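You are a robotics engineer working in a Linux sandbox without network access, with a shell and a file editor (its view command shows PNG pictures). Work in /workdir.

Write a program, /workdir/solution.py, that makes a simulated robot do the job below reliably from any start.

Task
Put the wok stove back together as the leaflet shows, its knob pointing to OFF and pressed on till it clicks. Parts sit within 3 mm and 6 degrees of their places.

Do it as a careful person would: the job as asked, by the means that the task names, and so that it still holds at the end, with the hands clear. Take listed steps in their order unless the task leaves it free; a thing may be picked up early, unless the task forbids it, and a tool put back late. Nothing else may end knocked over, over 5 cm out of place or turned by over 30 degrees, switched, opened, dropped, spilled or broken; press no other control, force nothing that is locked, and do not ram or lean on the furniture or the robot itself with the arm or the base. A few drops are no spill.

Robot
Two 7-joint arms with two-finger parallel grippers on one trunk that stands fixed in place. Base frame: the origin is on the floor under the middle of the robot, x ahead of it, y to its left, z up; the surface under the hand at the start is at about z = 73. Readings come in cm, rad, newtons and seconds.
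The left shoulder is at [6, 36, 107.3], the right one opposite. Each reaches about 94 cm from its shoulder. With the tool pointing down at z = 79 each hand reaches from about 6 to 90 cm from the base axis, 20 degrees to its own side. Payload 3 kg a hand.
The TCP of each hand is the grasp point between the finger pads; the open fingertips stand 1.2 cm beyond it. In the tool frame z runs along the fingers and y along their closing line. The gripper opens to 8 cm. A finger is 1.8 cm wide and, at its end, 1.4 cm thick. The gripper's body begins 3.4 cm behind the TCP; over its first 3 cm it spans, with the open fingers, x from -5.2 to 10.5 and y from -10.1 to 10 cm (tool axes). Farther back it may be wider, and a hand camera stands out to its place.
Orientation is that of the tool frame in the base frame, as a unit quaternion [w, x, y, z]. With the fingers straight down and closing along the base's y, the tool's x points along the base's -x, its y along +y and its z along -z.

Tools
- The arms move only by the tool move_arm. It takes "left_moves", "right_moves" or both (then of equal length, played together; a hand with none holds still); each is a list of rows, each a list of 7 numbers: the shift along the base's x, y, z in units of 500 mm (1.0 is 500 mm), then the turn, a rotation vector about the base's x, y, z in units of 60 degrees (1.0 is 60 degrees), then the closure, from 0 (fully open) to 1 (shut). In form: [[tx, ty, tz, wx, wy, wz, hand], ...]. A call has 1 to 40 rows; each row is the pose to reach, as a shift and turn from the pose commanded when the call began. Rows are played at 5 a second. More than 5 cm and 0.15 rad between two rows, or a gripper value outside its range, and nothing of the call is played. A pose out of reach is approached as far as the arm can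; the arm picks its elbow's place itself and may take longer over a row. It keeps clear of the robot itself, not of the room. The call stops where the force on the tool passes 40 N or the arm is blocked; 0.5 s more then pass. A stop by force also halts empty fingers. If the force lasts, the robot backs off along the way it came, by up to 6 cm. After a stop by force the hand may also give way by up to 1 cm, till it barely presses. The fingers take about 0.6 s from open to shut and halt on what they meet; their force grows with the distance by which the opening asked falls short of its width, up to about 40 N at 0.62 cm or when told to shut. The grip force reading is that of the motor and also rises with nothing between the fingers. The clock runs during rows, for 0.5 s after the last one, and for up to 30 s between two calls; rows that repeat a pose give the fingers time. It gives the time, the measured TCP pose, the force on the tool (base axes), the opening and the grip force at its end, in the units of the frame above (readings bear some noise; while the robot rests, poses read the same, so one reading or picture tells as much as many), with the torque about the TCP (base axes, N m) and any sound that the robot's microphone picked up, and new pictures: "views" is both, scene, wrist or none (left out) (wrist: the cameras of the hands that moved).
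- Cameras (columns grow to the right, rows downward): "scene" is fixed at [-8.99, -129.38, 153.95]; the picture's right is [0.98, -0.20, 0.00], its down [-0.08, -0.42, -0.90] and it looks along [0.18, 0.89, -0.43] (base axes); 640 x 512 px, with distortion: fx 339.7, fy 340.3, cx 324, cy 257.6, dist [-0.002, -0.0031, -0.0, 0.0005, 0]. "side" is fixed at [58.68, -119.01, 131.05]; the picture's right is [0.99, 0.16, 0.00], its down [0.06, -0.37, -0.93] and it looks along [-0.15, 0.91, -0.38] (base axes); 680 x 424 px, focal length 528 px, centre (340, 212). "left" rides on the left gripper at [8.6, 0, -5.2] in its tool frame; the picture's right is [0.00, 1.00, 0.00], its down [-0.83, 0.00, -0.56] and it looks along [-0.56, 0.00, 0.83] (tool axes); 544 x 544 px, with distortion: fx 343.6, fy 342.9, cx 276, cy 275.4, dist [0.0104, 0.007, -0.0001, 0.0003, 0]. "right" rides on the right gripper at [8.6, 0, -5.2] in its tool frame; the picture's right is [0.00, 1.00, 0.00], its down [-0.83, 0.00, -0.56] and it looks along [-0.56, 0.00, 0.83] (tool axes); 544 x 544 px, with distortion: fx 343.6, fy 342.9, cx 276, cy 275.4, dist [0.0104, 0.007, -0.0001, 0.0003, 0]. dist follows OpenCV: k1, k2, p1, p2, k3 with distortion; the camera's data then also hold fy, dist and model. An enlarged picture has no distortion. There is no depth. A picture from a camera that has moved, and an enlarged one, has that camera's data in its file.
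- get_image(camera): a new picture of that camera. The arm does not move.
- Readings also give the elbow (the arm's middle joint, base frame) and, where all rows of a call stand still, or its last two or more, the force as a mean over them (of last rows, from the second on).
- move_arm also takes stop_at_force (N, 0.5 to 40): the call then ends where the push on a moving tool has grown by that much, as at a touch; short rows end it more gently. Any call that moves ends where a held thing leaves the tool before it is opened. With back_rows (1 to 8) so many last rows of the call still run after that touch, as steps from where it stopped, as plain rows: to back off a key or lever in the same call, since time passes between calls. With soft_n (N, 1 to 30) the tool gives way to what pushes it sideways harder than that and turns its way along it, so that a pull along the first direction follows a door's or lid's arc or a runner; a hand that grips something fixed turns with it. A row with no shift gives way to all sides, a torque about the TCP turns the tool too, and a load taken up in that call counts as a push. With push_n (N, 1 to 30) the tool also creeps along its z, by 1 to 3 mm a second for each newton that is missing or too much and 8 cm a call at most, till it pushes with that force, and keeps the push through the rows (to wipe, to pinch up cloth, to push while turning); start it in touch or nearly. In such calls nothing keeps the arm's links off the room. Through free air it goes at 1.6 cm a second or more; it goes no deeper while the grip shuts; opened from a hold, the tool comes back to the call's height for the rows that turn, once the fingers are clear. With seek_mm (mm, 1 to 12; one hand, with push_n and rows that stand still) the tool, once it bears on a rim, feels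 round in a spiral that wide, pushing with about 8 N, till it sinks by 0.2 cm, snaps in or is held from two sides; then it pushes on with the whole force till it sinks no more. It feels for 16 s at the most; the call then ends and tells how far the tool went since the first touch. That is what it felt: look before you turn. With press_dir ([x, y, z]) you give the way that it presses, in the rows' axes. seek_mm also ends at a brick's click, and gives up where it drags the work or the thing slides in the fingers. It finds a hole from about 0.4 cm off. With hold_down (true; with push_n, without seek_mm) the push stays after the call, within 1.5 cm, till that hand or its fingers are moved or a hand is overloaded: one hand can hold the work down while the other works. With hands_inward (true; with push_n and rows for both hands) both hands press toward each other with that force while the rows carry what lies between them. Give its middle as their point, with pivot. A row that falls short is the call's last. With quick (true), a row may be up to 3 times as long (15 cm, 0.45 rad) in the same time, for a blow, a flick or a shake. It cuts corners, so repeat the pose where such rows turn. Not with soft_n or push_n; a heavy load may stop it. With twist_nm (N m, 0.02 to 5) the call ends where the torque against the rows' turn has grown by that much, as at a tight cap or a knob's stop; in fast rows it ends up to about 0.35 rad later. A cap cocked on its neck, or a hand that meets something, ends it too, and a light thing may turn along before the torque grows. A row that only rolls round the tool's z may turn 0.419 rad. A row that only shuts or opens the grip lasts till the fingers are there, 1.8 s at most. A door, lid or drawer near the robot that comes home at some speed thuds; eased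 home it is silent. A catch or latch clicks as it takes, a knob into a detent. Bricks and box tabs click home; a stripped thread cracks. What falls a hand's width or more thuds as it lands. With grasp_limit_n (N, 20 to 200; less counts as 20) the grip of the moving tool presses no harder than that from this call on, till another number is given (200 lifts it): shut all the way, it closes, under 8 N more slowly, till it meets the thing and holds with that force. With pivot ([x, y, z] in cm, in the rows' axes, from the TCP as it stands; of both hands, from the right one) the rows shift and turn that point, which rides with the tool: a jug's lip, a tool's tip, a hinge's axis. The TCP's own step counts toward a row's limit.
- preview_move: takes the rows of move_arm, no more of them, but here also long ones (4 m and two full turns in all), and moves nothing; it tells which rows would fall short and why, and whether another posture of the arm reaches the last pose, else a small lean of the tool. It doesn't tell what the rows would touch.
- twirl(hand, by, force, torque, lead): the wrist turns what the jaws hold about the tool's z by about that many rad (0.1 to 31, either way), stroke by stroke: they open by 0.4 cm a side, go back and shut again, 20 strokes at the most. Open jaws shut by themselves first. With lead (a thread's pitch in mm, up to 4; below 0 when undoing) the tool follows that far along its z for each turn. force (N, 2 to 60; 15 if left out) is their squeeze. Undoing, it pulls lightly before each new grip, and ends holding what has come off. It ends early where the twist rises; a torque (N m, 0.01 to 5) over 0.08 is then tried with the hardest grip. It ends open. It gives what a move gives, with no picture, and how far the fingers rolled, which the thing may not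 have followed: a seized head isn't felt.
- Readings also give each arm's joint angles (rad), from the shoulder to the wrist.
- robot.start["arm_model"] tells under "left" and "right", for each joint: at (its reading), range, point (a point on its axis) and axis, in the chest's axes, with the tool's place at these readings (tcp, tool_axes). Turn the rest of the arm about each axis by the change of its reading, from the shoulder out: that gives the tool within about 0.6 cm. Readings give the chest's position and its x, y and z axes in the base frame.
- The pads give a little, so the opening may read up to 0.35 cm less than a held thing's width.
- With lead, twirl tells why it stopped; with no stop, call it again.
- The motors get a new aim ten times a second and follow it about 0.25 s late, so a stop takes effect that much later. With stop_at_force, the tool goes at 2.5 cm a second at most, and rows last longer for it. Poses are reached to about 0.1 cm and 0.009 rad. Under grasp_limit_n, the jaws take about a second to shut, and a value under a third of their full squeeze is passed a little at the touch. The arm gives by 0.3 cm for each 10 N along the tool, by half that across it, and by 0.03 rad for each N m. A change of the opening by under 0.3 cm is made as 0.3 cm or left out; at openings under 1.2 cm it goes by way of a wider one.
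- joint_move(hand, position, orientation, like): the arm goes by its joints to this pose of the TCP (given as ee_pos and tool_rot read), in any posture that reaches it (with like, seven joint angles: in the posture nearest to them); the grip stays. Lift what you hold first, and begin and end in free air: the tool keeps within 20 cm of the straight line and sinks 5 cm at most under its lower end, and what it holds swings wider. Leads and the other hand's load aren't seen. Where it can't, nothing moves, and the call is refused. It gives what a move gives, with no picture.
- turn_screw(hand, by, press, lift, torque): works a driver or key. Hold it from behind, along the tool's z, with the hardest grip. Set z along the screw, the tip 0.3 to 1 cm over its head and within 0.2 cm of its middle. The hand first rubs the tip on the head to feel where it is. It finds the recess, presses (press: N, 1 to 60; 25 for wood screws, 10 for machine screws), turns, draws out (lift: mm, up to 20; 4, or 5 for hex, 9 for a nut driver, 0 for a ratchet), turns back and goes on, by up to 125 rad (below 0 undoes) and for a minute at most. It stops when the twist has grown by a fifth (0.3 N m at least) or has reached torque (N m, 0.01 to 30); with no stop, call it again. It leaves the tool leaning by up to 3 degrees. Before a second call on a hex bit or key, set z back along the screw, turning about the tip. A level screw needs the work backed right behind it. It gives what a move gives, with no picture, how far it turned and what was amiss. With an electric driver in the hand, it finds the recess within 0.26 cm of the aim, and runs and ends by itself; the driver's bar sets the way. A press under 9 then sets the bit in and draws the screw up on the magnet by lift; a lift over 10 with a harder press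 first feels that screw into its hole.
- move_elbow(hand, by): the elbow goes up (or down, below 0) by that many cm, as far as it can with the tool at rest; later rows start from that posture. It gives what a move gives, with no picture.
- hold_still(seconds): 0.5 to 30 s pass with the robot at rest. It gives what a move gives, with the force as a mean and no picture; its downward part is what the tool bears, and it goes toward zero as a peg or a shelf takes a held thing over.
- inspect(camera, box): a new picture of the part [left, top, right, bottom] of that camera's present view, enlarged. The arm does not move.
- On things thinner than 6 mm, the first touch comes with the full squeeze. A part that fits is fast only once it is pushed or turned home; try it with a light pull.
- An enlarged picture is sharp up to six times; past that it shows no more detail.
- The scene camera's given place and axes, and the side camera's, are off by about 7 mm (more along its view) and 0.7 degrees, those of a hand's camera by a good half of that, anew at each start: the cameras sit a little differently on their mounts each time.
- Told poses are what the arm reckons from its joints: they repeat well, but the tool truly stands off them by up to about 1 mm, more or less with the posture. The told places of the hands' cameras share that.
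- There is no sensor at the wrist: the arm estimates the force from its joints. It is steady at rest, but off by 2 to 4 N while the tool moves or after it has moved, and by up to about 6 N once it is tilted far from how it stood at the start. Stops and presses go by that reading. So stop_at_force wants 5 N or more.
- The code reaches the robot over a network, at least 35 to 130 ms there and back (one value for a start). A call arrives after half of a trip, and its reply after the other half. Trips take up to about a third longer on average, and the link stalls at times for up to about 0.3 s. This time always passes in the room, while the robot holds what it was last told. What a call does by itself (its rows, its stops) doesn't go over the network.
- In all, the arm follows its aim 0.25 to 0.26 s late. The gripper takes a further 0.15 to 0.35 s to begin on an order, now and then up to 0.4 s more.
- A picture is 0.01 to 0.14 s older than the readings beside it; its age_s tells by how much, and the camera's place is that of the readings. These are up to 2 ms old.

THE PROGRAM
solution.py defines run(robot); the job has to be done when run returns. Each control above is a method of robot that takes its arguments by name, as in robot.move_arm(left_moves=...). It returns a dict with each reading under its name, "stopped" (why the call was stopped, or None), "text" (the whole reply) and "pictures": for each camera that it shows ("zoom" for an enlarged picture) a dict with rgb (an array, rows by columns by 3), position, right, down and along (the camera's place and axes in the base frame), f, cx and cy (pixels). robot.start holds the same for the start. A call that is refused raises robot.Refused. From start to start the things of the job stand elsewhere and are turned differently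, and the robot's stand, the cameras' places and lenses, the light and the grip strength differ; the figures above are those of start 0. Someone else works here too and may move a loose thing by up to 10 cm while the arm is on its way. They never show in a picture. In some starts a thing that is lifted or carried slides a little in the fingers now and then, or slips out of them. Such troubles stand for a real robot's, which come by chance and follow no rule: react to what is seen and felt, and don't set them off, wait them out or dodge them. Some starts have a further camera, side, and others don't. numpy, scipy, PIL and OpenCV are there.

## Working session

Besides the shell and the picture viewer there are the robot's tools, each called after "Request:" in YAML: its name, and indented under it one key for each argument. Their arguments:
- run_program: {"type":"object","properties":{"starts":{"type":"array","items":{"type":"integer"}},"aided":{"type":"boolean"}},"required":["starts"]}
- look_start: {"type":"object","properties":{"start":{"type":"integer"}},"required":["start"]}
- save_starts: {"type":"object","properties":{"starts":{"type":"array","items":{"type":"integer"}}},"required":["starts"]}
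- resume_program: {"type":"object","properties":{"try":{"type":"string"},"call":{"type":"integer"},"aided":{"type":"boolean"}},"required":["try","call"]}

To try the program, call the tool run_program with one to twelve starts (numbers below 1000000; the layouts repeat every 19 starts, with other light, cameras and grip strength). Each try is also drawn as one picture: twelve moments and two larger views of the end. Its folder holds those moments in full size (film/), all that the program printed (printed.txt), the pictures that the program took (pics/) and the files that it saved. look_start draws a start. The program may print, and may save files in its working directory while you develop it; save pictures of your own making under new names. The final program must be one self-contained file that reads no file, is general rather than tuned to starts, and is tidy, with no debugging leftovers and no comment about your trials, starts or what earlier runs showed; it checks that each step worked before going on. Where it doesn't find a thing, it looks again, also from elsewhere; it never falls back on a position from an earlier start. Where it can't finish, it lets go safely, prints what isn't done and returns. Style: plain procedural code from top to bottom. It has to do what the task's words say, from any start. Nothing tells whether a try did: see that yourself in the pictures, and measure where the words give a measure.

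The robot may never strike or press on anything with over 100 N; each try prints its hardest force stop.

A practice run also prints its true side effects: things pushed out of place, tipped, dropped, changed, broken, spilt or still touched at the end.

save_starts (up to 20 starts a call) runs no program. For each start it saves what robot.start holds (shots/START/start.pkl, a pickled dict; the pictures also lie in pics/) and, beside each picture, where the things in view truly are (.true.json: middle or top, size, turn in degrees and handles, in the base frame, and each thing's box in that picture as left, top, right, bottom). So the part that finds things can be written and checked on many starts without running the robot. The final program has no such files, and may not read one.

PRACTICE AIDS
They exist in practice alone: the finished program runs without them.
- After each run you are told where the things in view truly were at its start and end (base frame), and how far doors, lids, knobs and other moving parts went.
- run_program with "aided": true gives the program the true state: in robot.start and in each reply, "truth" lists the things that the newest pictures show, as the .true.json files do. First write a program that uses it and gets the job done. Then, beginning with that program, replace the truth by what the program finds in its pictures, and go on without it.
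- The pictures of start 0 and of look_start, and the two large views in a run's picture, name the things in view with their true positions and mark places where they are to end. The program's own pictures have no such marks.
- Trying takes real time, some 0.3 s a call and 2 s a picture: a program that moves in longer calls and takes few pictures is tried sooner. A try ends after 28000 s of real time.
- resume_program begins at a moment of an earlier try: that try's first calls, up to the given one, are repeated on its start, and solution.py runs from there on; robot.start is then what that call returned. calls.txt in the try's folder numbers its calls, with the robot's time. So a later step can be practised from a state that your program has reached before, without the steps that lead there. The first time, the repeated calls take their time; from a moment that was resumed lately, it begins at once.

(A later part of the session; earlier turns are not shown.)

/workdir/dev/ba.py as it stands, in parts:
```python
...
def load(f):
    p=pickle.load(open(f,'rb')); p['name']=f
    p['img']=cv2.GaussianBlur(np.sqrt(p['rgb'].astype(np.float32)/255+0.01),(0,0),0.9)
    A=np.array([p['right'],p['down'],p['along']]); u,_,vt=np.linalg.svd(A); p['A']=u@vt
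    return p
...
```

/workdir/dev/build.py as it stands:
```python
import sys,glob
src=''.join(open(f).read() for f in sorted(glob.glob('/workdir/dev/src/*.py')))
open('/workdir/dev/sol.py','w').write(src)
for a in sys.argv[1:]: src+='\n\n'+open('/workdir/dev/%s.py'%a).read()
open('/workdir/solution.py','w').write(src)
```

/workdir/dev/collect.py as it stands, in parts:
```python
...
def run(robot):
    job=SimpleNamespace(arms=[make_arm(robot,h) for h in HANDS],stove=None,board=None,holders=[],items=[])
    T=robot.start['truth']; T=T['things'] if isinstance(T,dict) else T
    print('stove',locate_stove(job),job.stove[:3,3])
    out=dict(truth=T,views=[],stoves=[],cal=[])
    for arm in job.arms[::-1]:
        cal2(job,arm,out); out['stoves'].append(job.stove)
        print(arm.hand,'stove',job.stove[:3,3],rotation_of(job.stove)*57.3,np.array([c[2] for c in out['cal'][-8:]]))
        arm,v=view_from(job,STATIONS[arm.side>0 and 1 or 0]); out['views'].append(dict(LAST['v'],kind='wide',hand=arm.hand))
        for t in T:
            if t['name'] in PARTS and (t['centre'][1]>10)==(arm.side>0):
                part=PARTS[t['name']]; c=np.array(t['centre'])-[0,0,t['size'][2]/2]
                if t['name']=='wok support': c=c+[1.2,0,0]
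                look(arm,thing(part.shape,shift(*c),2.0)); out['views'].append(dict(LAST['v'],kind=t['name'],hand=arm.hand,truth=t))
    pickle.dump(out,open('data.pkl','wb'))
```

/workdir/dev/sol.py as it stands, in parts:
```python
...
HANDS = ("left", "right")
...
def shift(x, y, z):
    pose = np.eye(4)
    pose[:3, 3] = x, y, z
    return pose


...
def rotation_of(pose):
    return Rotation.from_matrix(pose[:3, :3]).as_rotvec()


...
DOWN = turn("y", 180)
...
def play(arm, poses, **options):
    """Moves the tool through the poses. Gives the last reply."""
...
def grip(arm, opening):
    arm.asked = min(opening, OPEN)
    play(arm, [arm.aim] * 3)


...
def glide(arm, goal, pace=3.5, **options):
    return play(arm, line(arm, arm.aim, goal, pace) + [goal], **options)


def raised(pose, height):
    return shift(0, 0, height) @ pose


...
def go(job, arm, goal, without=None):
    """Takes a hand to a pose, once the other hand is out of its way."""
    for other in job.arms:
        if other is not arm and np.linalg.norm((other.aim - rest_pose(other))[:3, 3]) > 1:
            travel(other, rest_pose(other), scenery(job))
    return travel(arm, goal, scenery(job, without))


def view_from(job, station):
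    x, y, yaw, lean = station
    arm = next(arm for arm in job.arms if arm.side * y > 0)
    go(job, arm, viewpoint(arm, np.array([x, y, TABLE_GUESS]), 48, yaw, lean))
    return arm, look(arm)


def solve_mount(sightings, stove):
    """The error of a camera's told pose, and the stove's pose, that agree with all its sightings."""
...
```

Request:
run_program:
  starts: [19,20,21,22,23,24,25,26,27,28]
  aided: true

```text
start 19: the program ran to its end; ended at 81 s after 55 calls; force stops 0; side effects: none; picture: runs/010_start19/film.png
truly, at the start (base frame, cm): drip pan middle [78.1, 34.7, 75.0], turned -81.0 degrees; burner base middle [77.8, -22.5, 76.5], turned -90.0 degrees; flame ring middle [77.8, -35.5, 74.9], turned -90.0 degrees; ring cap middle [63.8, -35.5, 74.9], turned -90.0 degrees; burner crown middle [67.7, -23.9, 75.5], turned -13.0 degrees; centre cap middle [49.0, -16.9, 74.0], turned 98.0 degrees; wok support middle [58.6, 34.0, 78.8], turned 0.0 degrees; wok support middle [58.6, 28.5, 78.8], turned 0.0 degrees; wok support middle [58.6, 23.0, 78.8], turned 0.0 degrees; wok support middle [58.6, 17.5, 78.8], turned 0.0 degrees; gas knob middle [46.9, -31.5, 74.2], turned 93.0 degrees; wok stove middle [67.9, -2.0, 78.6], turned -90.0 degrees; blue draining board middle [67.3, -2.0, 74.5], turned -90.0 degrees
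truly, at the end (base frame, cm): drip pan middle [78.1, 34.7, 75.0], turned -81.0 degrees; burner base middle [77.8, -22.5, 76.5], turned -90.0 degrees; flame ring middle [77.8, -35.5, 74.9], turned -90.0 degrees; ring cap middle [63.8, -35.5, 74.9], turned -90.0 degrees; burner crown middle [67.7, -23.9, 75.5], turned -13.0 degrees; centre cap middle [49.0, -16.9, 74.0], turned 98.0 degrees; wok support middle [58.6, 34.0, 78.8], turned 0.0 degrees; wok support middle [58.6, 28.5, 78.8], turned 0.0 degrees; wok support middle [58.6, 23.0, 78.8], turned 0.0 degrees; wok support middle [58.6, 17.5, 78.8], turned 0.0 degrees; gas knob middle [46.9, -31.5, 74.2], turned 93.0 degrees; wok stove middle [67.9, -2.0, 78.6], turned -90.0 degrees
stove True [69.   -1.85 80.95]
right stove [69.12 -1.99 81.03] [0.05 0.09 0.05] [0.78 0.78 0.82 0.8  0.77 0.82 0.8  0.79]
left stove [69.12 -1.92 81.24] [ 0.01  0.02 -0.09] [0.78 0.8  0.82 0.79 0.83 0.79 0.78 0.8 ]

start 20: the program ran to its end; ended at 82 s after 55 calls; force stops 0; side effects: none; picture: runs/010_start20/film.png
truly, at the start (base frame, cm): drip pan middle [79.8, 38.3, 75.0], turned -118.0 degrees; burner base middle [82.8, -17.5, 76.5], turned -90.0 degrees; flame ring middle [82.8, -30.5, 74.9], turned -90.0 degrees; ring cap middle [68.8, -30.5, 74.9], turned -90.0 degrees; burner crown middle [71.3, -17.5, 75.5], turned -90.0 degrees; centre cap middle [52.3, 2.2, 73.8], turned 167.0 degrees; wok support middle [63.6, 39.0, 78.8], turned 0.0 degrees; wok support middle [63.6, 33.5, 78.8], turned 0.0 degrees; wok support middle [63.6, 28.0, 78.8], turned 0.0 degrees; wok support middle [63.6, 22.5, 78.8], turned 0.0 degrees; gas knob middle [59.2, -33.0, 75.4], turned 15.0 degrees; wok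 stove middle [72.9, 3.0, 78.6], turned -90.0 degrees
truly, at the end (base frame, cm): drip pan middle [79.8, 38.3, 75.0], turned -118.0 degrees; burner base middle [82.8, -17.5, 76.5], turned -90.0 degrees; flame ring middle [82.8, -30.5, 74.9], turned -90.0 degrees; ring cap middle [68.8, -30.5, 74.9], turned -90.0 degrees; burner crown middle [71.3, -17.5, 75.5], turned -90.0 degrees; centre cap middle [52.3, 2.2, 73.8], turned 167.0 degrees; wok support middle [63.6, 39.0, 78.8], turned 0.0 degrees; wok support middle [63.6, 33.5, 78.8], turned 0.0 degrees; wok support middle [63.6, 28.0, 78.8], turned 0.0 degrees; wok support middle [63.6, 22.5, 78.8], turned 0.0 degrees; gas knob middle [59.2, -33.0, 75.4], turned 15.0 degrees; wok stove middle [72.9, 3.0, 78.6], turned -90.0 degrees; blue draining board middle [72.3, 3.0, 74.5], turned -90.0 degrees
stove True [73.81  3.27 79.82]
right stove [74.01  2.94 80.92] [0.02 0.26 0.1 ] [0.76 0.77 0.85 0.8  0.81 0.85 0.79 0.8 ]
left stove [74.25  3.02 81.19] [ 0.06 -0.02 -0.05] [0.77 0.84 0.8  0.8  0.82 0.78 0.78 0.76]

start 21: the program ran to its end; ended at 81 s after 55 calls; force stops 0; side effects: none; picture: runs/010_start21/film.png
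truly, at the start (base frame, cm): drip pan middle [72.4, 22.4, 75.0], turned 85.0 degrees; burner base middle [77.8, -22.5, 76.5], turned -90.0 degrees; flame ring middle [77.8, -35.5, 74.9], turned -90.0 degrees; ring cap middle [62.6, -39.6, 74.9], turned -85.0 degrees; burner crown middle [66.3, -22.5, 75.5], turned -90.0 degrees; centre cap middle [48.9, -21.0, 74.0], turned -147.0 degrees; wok support middle [58.6, 34.0, 78.8], turned 0.0 degrees; wok support middle [58.6, 28.5, 78.8], turned 0.0 degrees; wok support middle [58.6, 23.0, 78.8], turned 0.0 degrees; wok support middle [58.6, 17.5, 78.8], turned 0.0 degrees; gas knob middle [48.2, -31.4, 74.2], turned 57.0 degrees; wok stove middle [67.9, -2.0, 78.6], turned -90.0 degrees; blue draining board middle [67.3, -2.0, 74.5], turned -90.0 degrees
truly, at the end (base frame, cm): drip pan middle [72.4, 22.4, 75.0], turned 85.0 degrees; burner base middle [77.8, -22.5, 76.5], turned -90.0 degrees; flame ring middle [77.8, -35.5, 74.9], turned -90.0 degrees; ring cap middle [62.6, -39.6, 74.9], turned -85.0 degrees; burner crown middle [66.3, -22.5, 75.5], turned -90.0 degrees; centre cap middle [48.9, -21.0, 74.0], turned -147.0 degrees; wok support middle [58.6, 34.0, 78.8], turned 0.0 degrees; wok support middle [58.6, 28.5, 78.8], turned 0.0 degrees; wok support middle [58.6, 23.0, 78.8], turned 0.0 degrees; wok support middle [58.6, 17.5, 78.8], turned 0.0 degrees; gas knob middle [48.2, -31.4, 74.2], turned 57.0 degrees; wok stove middle [67.9, -2.0, 78.6], turned -90.0 degrees
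stove True [69.16 -1.76 81.53]
right stove [69.15 -1.96 80.96] [ 0.14 -0.04 -0.45] [0.77 0.82 0.81 0.83 0.82 0.82 0.83 0.77]
left stove [68.87 -2.   81.26] [0.06 0.09 0.24] [0.7  0.7  0.73 0.74 0.72 0.74 0.74 0.74]

start 22: the program ran to its end; ended at 85 s after 55 calls; force stops 0; side effects: none; picture: runs/010_start22/film.png
truly, at the start (base frame, cm): drip pan middle [82.8, 24.6, 75.0], turned -32.0 degrees; burner base middle [77.8, -22.5, 76.5], turned -90.0 degrees; flame ring middle [75.2, -37.0, 74.9], turned -26.0 degrees; ring cap middle [59.8, -43.4, 74.5], turned -19.0 degrees; burner crown middle [67.5, -21.7, 75.5], turned 74.0 degrees; centre cap middle [48.9, -8.7, 74.0], turned 120.0 degrees; wok support middle [58.6, 34.0, 78.8], turned 0.0 degrees; wok support middle [58.6, 28.5, 78.8], turned 0.0 degrees; wok support middle [58.6, 23.0, 78.8], turned 0.0 degrees; wok support middle [58.6, 17.5, 78.8], turned 0.0 degrees; gas knob middle [53.3, -29.0, 75.4], turned 5.0 degrees; wok stove middle [67.9, -2.0, 78.6], turned -90.0 degrees; blue draining board middle [67.3, -2.0, 74.5], turned -90.0 degrees
truly, at the end (base frame, cm): drip pan middle [82.8, 24.6, 75.0], turned -32.0 degrees; burner base middle [77.8, -22.5, 76.5], turned -90.0 degrees; flame ring middle [75.2, -37.0, 74.9], turned -26.0 degrees; ring cap middle [59.8, -43.4, 74.5], turned -19.0 degrees; burner crown middle [67.5, -21.7, 75.5], turned 74.0 degrees; centre cap middle [48.9, -8.7, 74.0], turned 120.0 degrees; wok support middle [58.6, 34.0, 78.8], turned 0.0 degrees; wok support middle [58.6, 28.5, 78.8], turned 0.0 degrees; wok support middle [58.6, 23.0, 78.8], turned 0.0 degrees; wok support middle [58.6, 17.5, 78.8], turned 0.0 degrees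; gas knob middle [53.3, -29.0, 75.4], turned 5.0 degrees; wok stove middle [67.9, -2.0, 78.6], turned -90.0 degrees
stove True [69.01 -2.3  81.02]
right stove [69.17 -2.06 81.01] [-0.12 -0.12  0.16] [0.73 0.72 0.76 0.75 0.72 0.75 0.77 0.77]
left stove [69.29 -1.95 81.28] [-0.34  0.03  0.55] [0.78 0.85 0.83 0.82 0.86 0.8  0.79 0.77]

start 23: the program ran to its end; ended at 84 s after 55 calls; force stops 0; side effects: none; picture: runs/010_start23/film.png
truly, at the start (base frame, cm): drip pan middle [75.8, 33.9, 75.0], turned -172.0 degrees; burner base middle [77.8, -22.5, 76.5], turned -90.0 degrees; flame ring middle [77.8, -35.5, 74.9], turned -90.0 degrees; ring cap middle [60.4, -27.4, 74.9], turned -20.0 degrees; burner crown middle [87.0, -3.8, 74.3], turned -168.0 degrees; centre cap middle [48.8, -8.1, 74.0], turned -47.0 degrees; wok support middle [58.6, 34.0, 78.8], turned 0.0 degrees; wok support middle [58.6, 28.5, 78.8], turned 0.0 degrees; wok support middle [58.6, 23.0, 78.8], turned 0.0 degrees; wok support middle [58.6, 17.5, 78.8], turned 0.0 degrees; gas knob middle [47.0, -26.7, 74.2], turned 165.0 degrees; wok stove middle [67.9, -2.0, 78.6], turned -90.0 degrees; stove leaflet middle [94.3, -32.0, 86.3], turned -90.0 degrees
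truly, at the end (base frame, cm): drip pan middle [75.8, 33.9, 75.0], turned -172.0 degrees; burner base middle [77.8, -22.5, 76.5], turned -90.0 degrees; flame ring middle [77.8, -35.5, 74.9], turned -90.0 degrees; ring cap middle [60.4, -27.4, 74.9], turned -20.0 degrees; burner crown middle [87.0, -3.8, 74.3], turned -168.0 degrees; centre cap middle [48.8, -8.1, 74.0], turned -47.0 degrees; wok support middle [58.6, 34.0, 78.8], turned 0.0 degrees; wok support middle [58.6, 28.5, 78.8], turned 0.0 degrees; wok support middle [58.6, 23.0, 78.8], turned 0.0 degrees; wok support middle [58.6, 17.5, 78.8], turned 0.0 degrees; gas knob middle [47.0, -26.7, 74.2], turned 165.0 degrees; wok stove middle [67.9, -2.0, 78.6], turned -90.0 degrees
stove True [68.85 -2.22 81.4 ]
right stove [69.18 -2.   81.16] [ 0.05 -0.13 -0.02] [0.77 0.81 0.83 0.82 0.79 0.81 0.81 0.77]
left stove [69.22 -1.89 81.25] [-0.13  0.04  0.48] [0.79 0.83 0.84 0.83 0.84 0.81 0.79 0.76]

start 24: the program ran to its end; ended at 100 s after 61 calls; force stops 0; side effects: none; picture: runs/010_start24/film.png
truly, at the start (base frame, cm): drip pan middle [82.8, 34.3, 75.0], turned -15.0 degrees; burner base middle [87.8, -17.5, 76.5], turned -90.0 degrees; flame ring middle [87.8, -30.5, 74.9], turned -90.0 degrees; ring cap middle [71.7, -38.0, 74.6], turned -89.0 degrees; burner crown middle [78.4, -14.8, 75.5], turned 88.0 degrees; centre cap middle [58.9, 5.4, 74.0], turned -60.0 degrees; wok support middle [68.6, 39.0, 78.8], turned 0.0 degrees; wok support middle [68.6, 33.5, 78.8], turned 0.0 degrees; wok support middle [68.6, 28.0, 78.8], turned 0.0 degrees; wok support middle [68.6, 22.5, 78.8], turned 0.0 degrees; gas knob middle [62.4, -25.2, 75.4], turned 91.0 degrees
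truly, at the end (base frame, cm): drip pan middle [82.8, 34.3, 75.0], turned -15.0 degrees; burner base middle [87.8, -17.5, 76.5], turned -90.0 degrees; flame ring middle [87.8, -30.5, 74.9], turned -90.0 degrees; ring cap middle [71.7, -38.0, 74.6], turned -89.0 degrees; burner crown middle [78.4, -14.8, 75.5], turned 88.0 degrees; centre cap middle [58.9, 5.4, 74.0], turned -60.0 degrees; wok support middle [68.6, 39.0, 78.8], turned 0.0 degrees; wok support middle [68.6, 33.5, 78.8], turned 0.0 degrees; wok support middle [68.6, 28.0, 78.8], turned 0.0 degrees; wok support middle [68.6, 22.5, 78.8], turned 0.0 degrees; gas knob middle [62.4, -25.2, 75.4], turned 91.0 degrees; wok stove middle [77.9, 3.0, 78.6], turned -90.0 degrees
stove True [79.08  2.73 81.28]
right stove [79.12  2.99 81.04] [ 0.   -0.09  0.05] [0.8  0.81 0.84 0.82 0.83 0.84 0.81 0.8 ]
left stove [79.21  2.87 81.18] [-0.04  0.01  0.07] [0.74 0.78 0.74 0.76 0.78 0.77 0.77 0.78]

start 25: the program ran to its end; ended at 80 s after 55 calls; force stops 0; side effects: none; picture: runs/010_start25/film.png
truly, at the start (base frame, cm): drip pan middle [86.8, 32.9, 75.0], turned 107.0 degrees; burner base middle [82.8, -17.5, 76.5], turned -90.0 degrees; flame ring middle [82.8, -30.5, 74.9], turned -90.0 degrees; ring cap middle [68.8, -30.5, 74.9], turned -90.0 degrees; burner crown middle [73.4, -15.3, 75.5], turned 25.0 degrees; centre cap middle [51.5, -17.3, 73.8], turned -69.0 degrees; wok support middle [63.6, 39.0, 78.8], turned 0.0 degrees; wok support middle [63.6, 33.5, 78.8], turned 0.0 degrees; wok support middle [63.6, 28.0, 78.8], turned 0.0 degrees; wok support middle [63.6, 22.5, 78.8], turned 0.0 degrees; gas knob middle [53.4, -26.4, 74.8], turned 58.0 degrees; wok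 stove middle [72.9, 3.0, 78.6], turned -90.0 degrees; blue draining board middle [72.3, 3.0, 74.5], turned -90.0 degrees
truly, at the end (base frame, cm): drip pan middle [86.8, 32.9, 75.0], turned 107.0 degrees; burner base middle [82.8, -17.5, 76.5], turned -90.0 degrees; flame ring middle [82.8, -30.5, 74.9], turned -90.0 degrees; ring cap middle [68.8, -30.5, 74.9], turned -90.0 degrees; burner crown middle [73.4, -15.3, 75.5], turned 25.0 degrees; centre cap middle [51.5, -17.3, 73.8], turned -69.0 degrees; wok support middle [63.6, 39.0, 78.8], turned 0.0 degrees; wok support middle [63.6, 33.5, 78.8], turned 0.0 degrees; wok support middle [63.6, 28.0, 78.8], turned 0.0 degrees; wok support middle [63.6, 22.5, 78.8], turned 0.0 degrees; gas knob middle [53.4, -26.4, 74.8], turned 58.0 degrees; wok stove middle [72.9, 3.0, 78.6], turned -90.0 degrees; blue draining board middle [72.3, 3.0, 74.5], turned -90.0 degrees
stove True [74.4   3.56 80.91]
right stove [74.06  2.99 81.02] [-0.04  0.06  0.07] [0.82 0.8  0.88 0.83 0.85 0.82 0.81 0.78]
left stove [74.13  3.   81.26] [ 0.02 -0.15  0.06] [0.79 0.84 0.82 0.8  0.85 0.79 0.79 0.78]

start 26: the program ran to its end; ended at 83 s after 55 calls; force stops 0; side effects: none; picture: runs/010_start26/film.png
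truly, at the start (base frame, cm): drip pan middle [81.6, 40.1, 75.0], turned 118.0 degrees; burner base middle [82.8, -17.5, 76.5], turned -90.0 degrees; flame ring middle [82.8, -30.5, 74.9], turned -90.0 degrees; ring cap middle [68.8, -30.5, 74.9], turned -90.0 degrees; burner crown middle [71.3, -17.5, 75.5], turned -90.0 degrees; centre cap middle [50.1, -16.6, 73.8], turned -161.0 degrees; wok support middle [63.6, 39.0, 78.8], turned 0.0 degrees; wok support middle [63.6, 33.5, 78.8], turned 0.0 degrees; wok support middle [63.6, 28.0, 78.8], turned 0.0 degrees; wok support middle [63.6, 22.5, 78.8], turned 0.0 degrees; gas knob middle [56.3, -26.0, 75.4], turned 23.0 degrees; wok stove middle [72.9, 3.0, 78.6], turned -90.0 degrees; blue draining board middle [72.3, 3.0, 74.5], turned -90.0 degrees
truly, at the end (base frame, cm): drip pan middle [81.6, 40.1, 75.0], turned 118.0 degrees; burner base middle [82.8, -17.5, 76.5], turned -90.0 degrees; flame ring middle [82.8, -30.5, 74.9], turned -90.0 degrees; ring cap middle [68.8, -30.5, 74.9], turned -90.0 degrees; burner crown middle [71.3, -17.5, 75.5], turned -90.0 degrees; centre cap middle [50.1, -16.6, 73.8], turned -161.0 degrees; wok support middle [63.6, 39.0, 78.8], turned 0.0 degrees; wok support middle [63.6, 33.5, 78.8], turned 0.0 degrees; wok support middle [63.6, 28.0, 78.8], turned 0.0 degrees; wok support middle [63.6, 22.5, 78.8], turned 0.0 degrees; gas knob middle [56.3, -26.0, 75.4], turned 23.0 degrees; wok stove middle [72.9, 3.0, 78.6], turned -90.0 degrees; blue draining board middle [72.3, 3.0, 74.5], turned -90.0 degrees
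stove True [73.87  2.6  82.09]
right stove [74.18  3.   81.08] [-0.1  -0.17  0.09] [0.79 0.84 0.84 0.83 0.83 0.82 0.8  0.77]
left stove [74.34  3.   81.27] [-0.13 -0.16  0.11] [0.72 0.81 0.77 0.82 0.8  0.81 0.76 0.78]

start 27: the program ran to its end; ended at 81 s after 55 calls; force stops 0; side effects: none; picture: runs/010_start27/film.png
truly, at the start (base frame, cm): drip pan middle [75.2, 35.0, 75.0], turned -49.0 degrees; burner base middle [77.8, -22.5, 76.5], turned -90.0 degrees; flame ring middle [77.8, -35.5, 74.9], turned -90.0 degrees; ring cap middle [63.8, -35.5, 74.9], turned -90.0 degrees; burner crown middle [66.6, -24.9, 75.5], turned -178.0 degrees; centre cap middle [45.6, -20.7, 73.8], turned 0.0 degrees; wok support middle [58.6, 34.0, 78.8], turned 0.0 degrees; wok support middle [58.6, 28.5, 78.8], turned 0.0 degrees; wok support middle [58.6, 23.0, 78.8], turned 0.0 degrees; wok support middle [58.6, 17.5, 78.8], turned 0.0 degrees; gas knob middle [54.0, -38.1, 75.4], turned -108.0 degrees; wok stove middle [67.9, -2.0, 78.6], turned -90.0 degrees; stove leaflet middle [94.3, -32.0, 86.3], turned -90.0 degrees; blue draining board middle [67.3, -2.0, 74.5], turned -90.0 degrees
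truly, at the end (base frame, cm): drip pan middle [75.2, 35.0, 75.0], turned -49.0 degrees; burner base middle [77.8, -22.5, 76.5], turned -90.0 degrees; flame ring middle [77.8, -35.5, 74.9], turned -90.0 degrees; ring cap middle [63.8, -35.5, 74.9], turned -90.0 degrees; burner crown middle [66.6, -24.9, 75.5], turned -178.0 degrees; centre cap middle [45.6, -20.7, 73.8], turned 0.0 degrees; wok support middle [58.6, 34.0, 78.8], turned 0.0 degrees; wok support middle [58.6, 28.5, 78.8], turned 0.0 degrees; wok support middle [58.6, 23.0, 78.8], turned 0.0 degrees; wok support middle [58.6, 17.5, 78.8], turned 0.0 degrees; gas knob middle [54.0, -38.1, 75.4], turned -108.0 degrees; wok stove middle [67.9, -2.0, 78.6], turned -90.0 degrees
stove True [69.42 -2.13 81.28]
right stove [69.12 -1.96 81.01] [-0.01 -0.09  0.19] [0.77 0.81 0.83 0.79 0.79 0.81 0.79 0.78]
left stove [68.97 -1.86 81.19] [0.07 0.08 0.09] [0.8  0.82 0.8  0.83 0.83 0.82 0.78 0.78]

start 28: the program ran to its end; ended at 81 s after 55 calls; force stops 0; side effects: none; picture: runs/010_start28/film.png
truly, at the start (base frame, cm): drip pan middle [73.2, 37.6, 75.0], turned 14.0 degrees; burner base middle [77.8, -12.5, 76.5], turned -90.0 degrees; flame ring middle [76.0, -27.4, 74.9], turned -4.0 degrees; ring cap middle [63.8, -25.5, 74.9], turned -90.0 degrees; burner crown middle [66.3, -12.5, 75.5], turned -90.0 degrees; centre cap middle [52.5, -10.4, 75.0], turned -32.0 degrees; wok support middle [58.6, 44.0, 78.8], turned 0.0 degrees; wok support middle [58.6, 38.5, 78.8], turned 0.0 degrees; wok support middle [58.6, 33.0, 78.8], turned 0.0 degrees; wok support middle [58.6, 27.5, 78.8], turned 0.0 degrees; gas knob middle [45.3, -18.6, 74.2], turned -124.0 degrees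; wok stove middle [67.9, 8.0, 78.6], turned -90.0 degrees; blue draining board middle [67.3, 8.0, 74.5], turned -90.0 degrees; stove leaflet middle [94.3, -22.0, 86.3], turned -90.0 degrees
truly, at the end (base frame, cm): drip pan middle [73.2, 37.6, 75.0], turned 14.0 degrees; burner base middle [77.8, -12.5, 76.5], turned -90.0 degrees; flame ring middle [76.0, -27.4, 74.9], turned -4.0 degrees; ring cap middle [63.8, -25.5, 74.9], turned -90.0 degrees; burner crown middle [66.3, -12.5, 75.5], turned -90.0 degrees; centre cap middle [52.5, -10.4, 75.0], turned -32.0 degrees; wok support middle [58.6, 44.0, 78.8], turned 0.0 degrees; wok support middle [58.6, 38.5, 78.8], turned 0.0 degrees; wok support middle [58.6, 33.0, 78.8], turned 0.0 degrees; wok support middle [58.6, 27.5, 78.8], turned 0.0 degrees; gas knob middle [45.3, -18.6, 74.2], turned -124.0 degrees; wok stove middle [67.9, 8.0, 78.6], turned -90.0 degrees; blue draining board middle [67.3, 8.0, 74.5], turned -90.0 degrees; green tray middle [42.3, -68.5, 74.5], turned -90.0 degrees
stove True [69.13  8.04 81.66]
right stove [69.07  8.   81.05] [0.04 0.03 0.02] [0.8  0.78 0.84 0.81 0.83 0.81 0.77 0.79]
left stove [69.13  7.93 81.19] [-0.06  0.11  0.23] [0.77 0.86 0.82 0.84 0.86 0.82 0.77 0.75]
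```

```bash
cd /workdir && ls runs/010_start19 && cat runs/008_start0/printed.txt | head -60; cat runs/010_start19/calls.txt | head -20
```

```text
calls.txt
data.pkl
film
film.png
pics
printed.txt
solution.py
arrive mm [-0.1 -0.3 -0.4] mrad [-0.8  1.8 -4. ] F [-1.2, 2.7, 0.7] None
[0.365, 0.454, 0.154, 1.854, -0.089, 0.841, 1.344]
wait mm [-0.2 -0.4 -0.2] mrad [-1.8 -0.8 -4. ] F [-1.0, 2.7, 0.7] None
[0.03, 0, 0] mm [-0.5 -0.4 -0.2] mrad [-1.8 -0.8 -4. ] F [-1.1, 3.1, 0.6] None
[0.03, 0, 0] mm [ 0.2 -0.3 -0.1] mrad [-1.8 -0.8 -4. ] F [-1.8, 2.7, 0.3] None
[-0.03, 0, 0] mm [ 0.5 -0.3 -0.1] mrad [-1.8 -0.8 -4. ] F [-1.7, 2.3, 0.3] None
[-0.03, 0, 0] mm [-0.3 -0.1  0. ] mrad [-1.8 -0.8 -4. ] F [-1.1, 2.3, 0.7] None
[0, 0.03, 0] mm [-0.3 -0.4 -0.1] mrad [-1.8 -0.8 -4. ] F [-1.3, 2.5, 0.5] None
[0, 0.03, 0] mm [-0.3 -0.7 -0.1] mrad [-1.8 -0.8 -4. ] F [-1.2, 2.4, 0.6] None
[0, -0.03, 0] mm [-0.3 -0.4 -0.1] mrad [-1.8 -0.8 -4. ] F [-1.5, 2.3, 0.8] None
[0, -0.03, 0] mm [-0.3 -0.1 -0.1] mrad [-1.8 -0.8 -4. ] F [-1.3, 2.1, 0.9] None
[0, 0, -0.3] mm [-0.3 -0.4 -0.4] mrad [ 0.  0. -4.] F [-1.4, 1.7, 2.0] None
[0, 0, -0.3] mm [ 0.  -0.1  0.5] mrad [-1.8 -0.8 -4. ] F [-1.9, 2.6, 1.9] None
[0, 0, 0.6] mm [ 0.  -0.4 -0.3] mrad [-1.8 -0.8 -4. ] F [-1.8, 2.9, -0.2] None
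corr mm [ 0.  -0.4 -0.3] mrad [-1.1 -2.6  5. ] F [-2.1, 3.0, -0.4] None
corr mm [0.1 0.7 0.9] mrad [ 1.4  7.1 -3.2] F [-1.3, 3.0, -0.3] None
corr mm [ 0.1 -0.1  0.1] mrad [-1.8 -0.8  5. ] F [-0.6, 3.2, -0.5] None
arrive mm [ 0.4  0.4 -0.2] mrad [-1.1  4.2 -1.1] F [-0.9, 5.1, 0.5] None
[0.525, 1.093, -0.209, 0.86, -0.553, 1.021, 1.489]
wait mm [0.4 0.  0.3] mrad [-2.1  1.8 -2. ] F [-0.8, 5.1, 1.1] None
[0.03, 0, 0] mm [0.1 0.  0.3] mrad [-2.1  1.8 -2. ] F [-0.8, 5.1, 1.3] None
[0.03, 0, 0] mm [-0.2  0.   0.3] mrad [-2.1  1.8 -2. ] F [-0.6, 5.1, 1.2] None
[-0.03, 0, 0] mm [0.1 0.  0.3] mrad [-2.1  1.8 -2. ] F [-0.8, 4.9, 1.1] None
[-0.03, 0, 0] mm [0.4 0.  0.3] mrad [-2.1  1.8 -2. ] F [-0.9, 4.9, 1.1] None
[0, 0.03, 0] mm [ 0.4 -0.3  0.3] mrad [-2.1  1.8 -2. ] F [-0.9, 5.2, 1.2] None
[0, 0.03, 0] mm [ 0.4 -0.6  0.3] mrad [-2.1  1.8 -2. ] F [-0.9, 5.1, 1.1] None
[0, -0.03, 0] mm [ 0.4 -0.3  0.3] mrad [-2.1  1.8 -2. ] F [-1.0, 5.0, 1.0] None
[0, -0.03, 0] mm [0.4 0.  0.3] mrad [-2.1  1.8 -2. ] F [-0.9, 5.1, 1.1] None
[0, 0, -0.3] mm [ 0.3  0.1 -0.1] mrad [-2.1  1.8 -2. ] F [-0.8, 3.5, 2.2] None
[0, 0, -0.3] mm [ 0.3 -0.1 -0.4] mrad [-2.1  1.8 -2. ] F [0.4, 4.0, 2.6] None
[0, 0, 0.6] mm [0.6 0.1 0.2] mrad [-3.4  3.2  0. ] F [0.0, 3.8, 1.4] None
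corr mm [-0.8 -0.6  0.2] mrad [ 6.2 -1.7 -1.9] F [-1.5, 4.7, -0.1] None
corr mm [ 0.4  0.3 -0.7] mrad [-2.7  1.5 -0.2] F [-2.8, 4.5, -0.3] None
corr mm [0.4 0.2 0.5] mrad [-3.8  1.  -2.6] F [-2.7, 4.1, -0.4] None
arrive mm [-0.2 -0.2 -0.2] mrad [-1.6 -0.8 -0.9] F [-0.4, 3.3, 1.5] None
[0.183, 0.972, 0.353, 1.192, -0.386, 0.771, 0.159]
wait mm [-0.1 -0.2  0.1] mrad [-2.3 -2.7  1.1] F [-0.2, 3.4, 1.7] None
[0.03, 0, 0] mm [-0.4 -0.2  0.1] mrad [-2.3 -2.7  1.1] F [-0.2, 3.2, 1.3] None
[0.03, 0, 0] mm [ 0.3 -0.6 -0.2] mrad [-2.3 -2.7  1.1] F [-0.2, 3.4, 1.1] None
[-0.03, 0, 0] mm [ 0.7 -0.5  0. ] mrad [-2.3 -2.7  1.1] F [0.0, 3.4, 1.1] None
[-0.03, 0, 0] mm [0.  0.  0.2] mrad [-2.3 -2.7  1.1] F [0.1, 2.8, 1.8] None
[0, 0.03, 0] mm [ 0.  -0.4  0.1] mrad [-2.3 -2.7  1.1] F [-0.2, 2.9, 1.5] None
[0, 0.03, 0] mm [ 0.  -0.7  0.2] mrad [-2.3 -2.7  1.1] F [-0.1, 2.9, 1.8] None
[0, -0.03, 0] mm [ 0.  -0.4  0.2] mrad [-2.3 -2.7  1.1] F [0.1, 2.9, 1.5] None
[0, -0.03, 0] mm [ 0.  -0.1  0.2] mrad [-2.3 -2.7  1.1] F [0.2, 3.0, 1.7] None
[0, 0, -0.3] mm [-0.2 -0.4  0.1] mrad [-2.3 -2.7  1.1] F [0.4, 3.7, 2.4] None
[0, 0, -0.3] mm [ 0.  -0.3 -0.1] mrad [-2.3 -2.7  1.1] F [-0.7, 4.9, 1.8] None
[0, 0, 0.6] mm [-0.3  0.   0.2] mrad [-2.3 -2.7  1.1] F [-1.7, 3.7, 1.3] None
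corr mm [-0.3 -0.1  0.1] mrad [-2.3 -2.7  1.1] F [-1.4, 3.4, 1.2] None
corr mm [ 1.  -0.4  0. ] mrad [7.2 3.4 1.9] F [-1.1, 2.8, 0.3] None
corr mm [-0.1  0.   0.2] mrad [-0.1  7.   0.8] F [-2.1, 0.9, 1.6] None
down 74.6 mm [-0.1 -0.2  0.1] mrad [-2.  4.  0.] F [-1.7, 3.1, 3.8] None
down 74.5 mm [ 0.1 -0.3  0.3] mrad [-2.  2.  2.] F [-0.9, 3.8, 3.6] None
down 74.4 mm [-0.1 -0.4  0.4] mrad [-2.  2.  2.] F [-1.2, 3.8, 4.3] None
down 74.3 mm [-0.1 -0.4  0.2] mrad [-2.  2.  2.] F [-0.3, 3.5, 3.8] None
down 74.2 mm [-0.1  0.   0.5] mrad [-2.  2.  2.] F [-0.4, 3.0, 2.5] None
down 74.1 mm [-0.1 -0.1  1.4] mrad [0. 2. 2.] F [-1.5, 3.2, 5.3] None
down 74.0 mm [-0.1 -0.1  2.4] mrad [0. 0. 2.] F [-2.5, 3.2, 8.0] None
down 73.9 mm [-0.1 -0.1  3.4] mrad [0. 0. 2.] F [-3.3, 3.8, 11.0] None
down 73.8 mm [-0.1 -0.1  4.4] mrad [0. 0. 2.] F [-3.8, 4.1, 13.6] None
1 2.6 s move_arm
2 4.5 s move_arm
3 4.6 s inspect
4 9.8 s move_arm
5 9.8 s inspect
6 12.4 s move_arm
7 12.4 s inspect
8 14.8 s move_arm
9 14.8 s inspect
10 17.5 s move_arm
11 17.6 s inspect
12 21.7 s move_arm
13 21.7 s inspect
14 26.4 s move_arm
15 27.2 s move_arm
16 27.2 s inspect
17 30.4 s move_arm
18 30.4 s inspect
19 33.9 s move_arm
20 34.0 s inspect
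```

```bash
cd /workdir && cat > dev/t3.py <<'E'
from util import *
import itertools
D={}
for f in sorted(glob.glob('/workdir/runs/01[01]_start*/data.pkl')):
    s=int(f.split('start')[1].split('/')[0]); D[s]=pickle.load(open(f,'rb'))
def truth(s):
    return json.load(open('/workdir/shots/%d/pics/000_scene.true.json'%(s%19)))['things']
for s,d in list(D.items())[:4]:
    C=np.array([t['centre'] for t in truth(s) if t['name']=='wok stove'][0])+[1.2,0,2.6]
    for h in HANDS:
        S=[(c[3],c[4]) for c in d['cal'] if c[0]==h]
        E,P=solve_mount(S,shift(*C))
        print(s,h,P[:3,3]-C,rotation_of(P)*57.3,'E',E[:3,3],rotation_of(E)*57.3)
        for told,seen in S:
            Q=told@E@seen; print('     ',Q[:3,3]-C,rotation_of(Q)*57.3)
for sub in ([0,1,2,3,4,5,6,7],[0,1,4,5],[0,1,2,3],[0,1,5,7],[0,2,3,7],[0,1,4,7],[0,1,2,3,7],[0,1,4,5,7]):
    for h in HANDS:
        R=[]
        for s,d in D.items():
            C=np.array([t['centre'] for t in truth(s) if t['name']=='wok stove'][0])+[1.2,0,2.6]
            E,P=solve_mount([(c[3],c[4]) for c in d['cal'] if c[0]==h and c[1] in sub],shift(*C))
            R.append([*(P[:3,3]-C),*rotation_of(P)*57.3])
        print(sub,h,np.mean(R,0),np.std(R,0))
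E
cd dev && OMP_NUM_THREADS=1 python3 t3.py
```

```text
19 left [0.02 0.08 0.04] [ 0.01  0.02 -0.09] E [ 0.16 -0.16 -0.54] [ 0.04  0.27 -0.17]
      [-0.    0.1   0.05] [ 0.01  0.14 -0.08]
      [0.03 0.08 0.04] [ 0.02 -0.07 -0.09]
      [0.   0.08 0.06] [-0.04  0.04 -0.11]
      [0.03 0.08 0.03] [-0.01  0.03 -0.07]
      [0.03 0.05 0.07] [-0.03  0.09 -0.07]
      [0.02 0.11 0.08] [ 0.09 -0.02 -0.08]
      [0.03 0.1  0.06] [ 0.05  0.02 -0.1 ]
      [-0.    0.08  0.01] [ 0.08  0.2  -0.09]
19 right [ 0.02  0.01 -0.17] [0.05 0.09 0.05] E [ 0.18  0.02 -0.07] [-0.23 -0.38 -0.24]
      [ 0.01  0.   -0.19] [0.03 0.19 0.07]
      [ 0.03  0.02 -0.18] [0.04 0.03 0.08]
      [ 0.03  0.01 -0.15] [0.05 0.06 0.06]
      [-0.    0.02 -0.18] [0.   0.13 0.04]
      [ 0.01  0.02 -0.18] [0.05 0.13 0.05]
      [ 0.03  0.   -0.15] [0.02 0.11 0.06]
      [ 0.01  0.01 -0.13] [0.13 0.02 0.03]
      [ 0.02  0.01 -0.21] [0.07 0.12 0.02]
20 left [ 0.15  0.02 -0.01] [ 0.06 -0.02 -0.05] E [ 0.12  0.3  -1.06] [-0.21 -0.19  0.46]
      [0.09 0.05 0.03] [ 0.16  0.08 -0.  ]
      [ 0.16 -0.    0.02] [ 0.07 -0.12 -0.06]
      [ 0.16 -0.    0.  ] [-0.   -0.05 -0.09]
      [ 0.19  0.04 -0.01] [ 0.09 -0.05 -0.04]
      [ 0.15 -0.   -0.01] [ 0.01 -0.03 -0.08]
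      [ 0.17  0.04 -0.01] [-0.02 -0.03 -0.02]
      [0.15 0.04 0.01] [ 0.07  0.03 -0.03]
      [0.14 0.01 0.01] [ 0.23  0.31 -0.06]
20 right [-0.09 -0.06 -0.28] [0.02 0.26 0.1 ] E [-0.09  0.42 -0.91] [-0.05 -0.1   0.1 ]
      [-0.09 -0.06 -0.29] [0.   0.28 0.1 ]
      [-0.06 -0.08 -0.32] [-0.04  0.18  0.09]
      [-0.1  -0.03 -0.26] [0.06 0.16 0.08]
      [-0.07 -0.06 -0.29] [0.   0.24 0.1 ]
      [-0.11 -0.03 -0.25] [0.09 0.36 0.14]
      [-0.09 -0.08 -0.23] [0.01 0.27 0.11]
      [-0.08 -0.05 -0.23] [0.04 0.18 0.07]
      [-0.1  -0.08 -0.29] [0.14 0.28 0.07]
21 left [-0.23  0.    0.06] [0.06 0.09 0.24] E [ 0.14  0.19 -0.32] [ 0.07 -0.12  0.05]
      [-0.23 -0.    0.1 ] [0.09 0.11 0.22]
      [-0.22 -0.02  0.02] [0.01 0.11 0.19]
      [-0.25  0.02  0.08] [ 0.06 -0.01  0.3 ]
      [-0.2  -0.01  0.07] [0.07 0.21 0.12]
      [-0.26  0.02  0.08] [0.02 0.17 0.2 ]
      [-0.24 -0.01  0.08] [0.09 0.16 0.22]
      [-0.23  0.01  0.02] [-0.08  0.12  0.29]
      [-0.22  0.01  0.03] [0.01 0.34 0.28]
21 right [ 0.05  0.04 -0.24] [ 0.14 -0.04 -0.45] E [ 0.1  -0.24  0.51] [-0.03 -0.37  0.57]
      [ 0.02  0.05 -0.23] [-0.2   0.09 -0.44]
      [ 0.04  0.01 -0.18] [ 0.3   0.02 -0.4 ]
      [ 0.06  0.01 -0.23] [ 0.02  0.16 -0.46]
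      [ 0.02  0.07 -0.23] [ 0.25 -0.12 -0.36]
      [ 0.03  0.04 -0.21] [ 0.15 -0.09 -0.46]
      [ 0.03  0.04 -0.23] [ 0.08  0.04 -0.44]
      [ 0.06  0.05 -0.27] [ 0.09 -0.16 -0.48]
      [ 0.06  0.05 -0.28] [ 0.16  0.09 -0.44]
22 left [0.19 0.05 0.08] [-0.34  0.03  0.55] E [ 0.29 -0.06  0.14] [-0.31 -0.08 -0.56]
      [0.18 0.04 0.09] [-0.18  0.11  0.49]
      [0.23 0.14 0.12] [-0.42  0.06  0.51]
      [0.15 0.06 0.04] [-0.45 -0.08  0.47]
      [0.22 0.03 0.14] [-0.26  0.15  0.53]
      [0.17 0.   0.05] [-0.41 -0.01  0.5 ]
      [0.19 0.03 0.12] [-0.23  0.1   0.54]
      [0.19 0.05 0.05] [-0.21 -0.    0.55]
      [0.18 0.06 0.05] [-0.38 -0.03  0.57]
22 right [ 0.07 -0.06 -0.19] [-0.12 -0.12  0.16] E [ 0.21 -0.07  0.21] [-0.4   0.11 -0.38]
      [ 0.08 -0.06 -0.19] [-0.19  0.05  0.15]
      [ 0.03 -0.03 -0.18] [-0.18 -0.16  0.14]
      [ 0.08 -0.06 -0.18] [-0.1  -0.11  0.17]
      [ 0.05 -0.07 -0.17] [-0.18  0.    0.11]
      [ 0.04 -0.06 -0.14] [-0.08 -0.03  0.16]
      [ 0.07 -0.06 -0.19] [-0.05 -0.05  0.19]
      [ 0.06 -0.05 -0.23] [ 0.03 -0.1   0.14]
      [ 0.07 -0.06 -0.24] [-0.05  0.1   0.17]
[0, 1, 2, 3, 4, 5, 6, 7] left [ 0.05  0.02  0.03 -0.05  0.    0.17] [0.14 0.08 0.04 0.12 0.09 0.2 ]
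[0, 1, 2, 3, 4, 5, 6, 7] right [ 0.02 -0.   -0.17  0.   -0.02  0.03] [0.05 0.03 0.06 0.07 0.12 0.17]
[0, 1, 4, 5] left [ 0.05  0.01  0.07 -0.08  0.01  0.22] [0.15 0.07 0.08 0.15 0.11 0.27]
[0, 1, 4, 5] right [ 0.02 -0.01 -0.15 -0.   -0.02  0.02] [0.05 0.03 0.08 0.09 0.13 0.22]
[0, 1, 2, 3] left [ 0.03  0.1   0.02 -0.1   0.05  0.16] [0.11 0.1  0.04 0.19 0.1  0.2 ]
[0, 1, 2, 3] right [-0.03 -0.02 -0.18 -0.04 -0.02  0.02] [0.06 0.05 0.06 0.13 0.12 0.17]
[0, 1, 5, 7] left [ 0.05  0.03  0.06 -0.07  0.06  0.32] [0.13 0.08 0.06 0.19 0.09 0.37]
[0, 1, 5, 7] right [ 0.01 -0.01 -0.16 -0.02  0.02  0.01] [0.05 0.03 0.07 0.12 0.12 0.27]
[0, 2, 3, 7] left [ 0.05  0.02  0.03 -0.06  0.02  0.14] [0.14 0.08 0.04 0.1  0.08 0.16]
[0, 2, 3, 7] right [ 0.01 -0.   -0.18  0.    0.01  0.03] [0.06 0.04 0.06 0.06 0.1  0.17]
[0, 1, 4, 7] left [ 0.05  0.02  0.05 -0.08  0.06  0.25] [0.13 0.08 0.06 0.18 0.12 0.38]
[0, 1, 4, 7] right [ 0.01 -0.   -0.16 -0.   -0.01  0.04] [0.04 0.03 0.08 0.11 0.12 0.24]
[0, 1, 2, 3, 7] left [ 0.05  0.03  0.04 -0.08  0.01  0.18] [0.13 0.08 0.04 0.15 0.1  0.23]
[0, 1, 2, 3, 7] right [ 0.01 -0.   -0.17 -0.01 -0.01  0.03] [0.06 0.03 0.06 0.1  0.12 0.18]
[0, 1, 4, 5, 7] left [ 0.05  0.02  0.05 -0.06  0.03  0.23] [0.14 0.08 0.05 0.15 0.1  0.29]
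[0, 1, 4, 5, 7] right [ 0.01 -0.   -0.16  0.    0.    0.02] [0.05 0.03 0.08 0.09 0.12 0.22]
```

```bash
cd /workdir && python3 - <<'E'
s=open('dev/collect.py').read()
s=s.replace("        arm,v=view_from(","""        grip(arm,0); P=job.stove@shift(-8,0,1.2)@DOWN
        go(job,arm,raised(P,2)); glide(arm,raised(P,0.5),0.5)
        play(arm,[raised(P,h) for h in (0.4,0.3,0.2,0.1,0,-0.1,-0.2,-0.3,-0.3)]); print('touch',(arm.tool-P)[:3,3],np.round(robot.hold_still(seconds=0.5)[arm.hand+'_force'],1))
        glide(arm,raised(P,5)); grip(arm,8)
        arm,v=view_from(""")
open('dev/collect.py','w').write(s)
E
python3 dev/build.py collect
```

```text
(no output)
```

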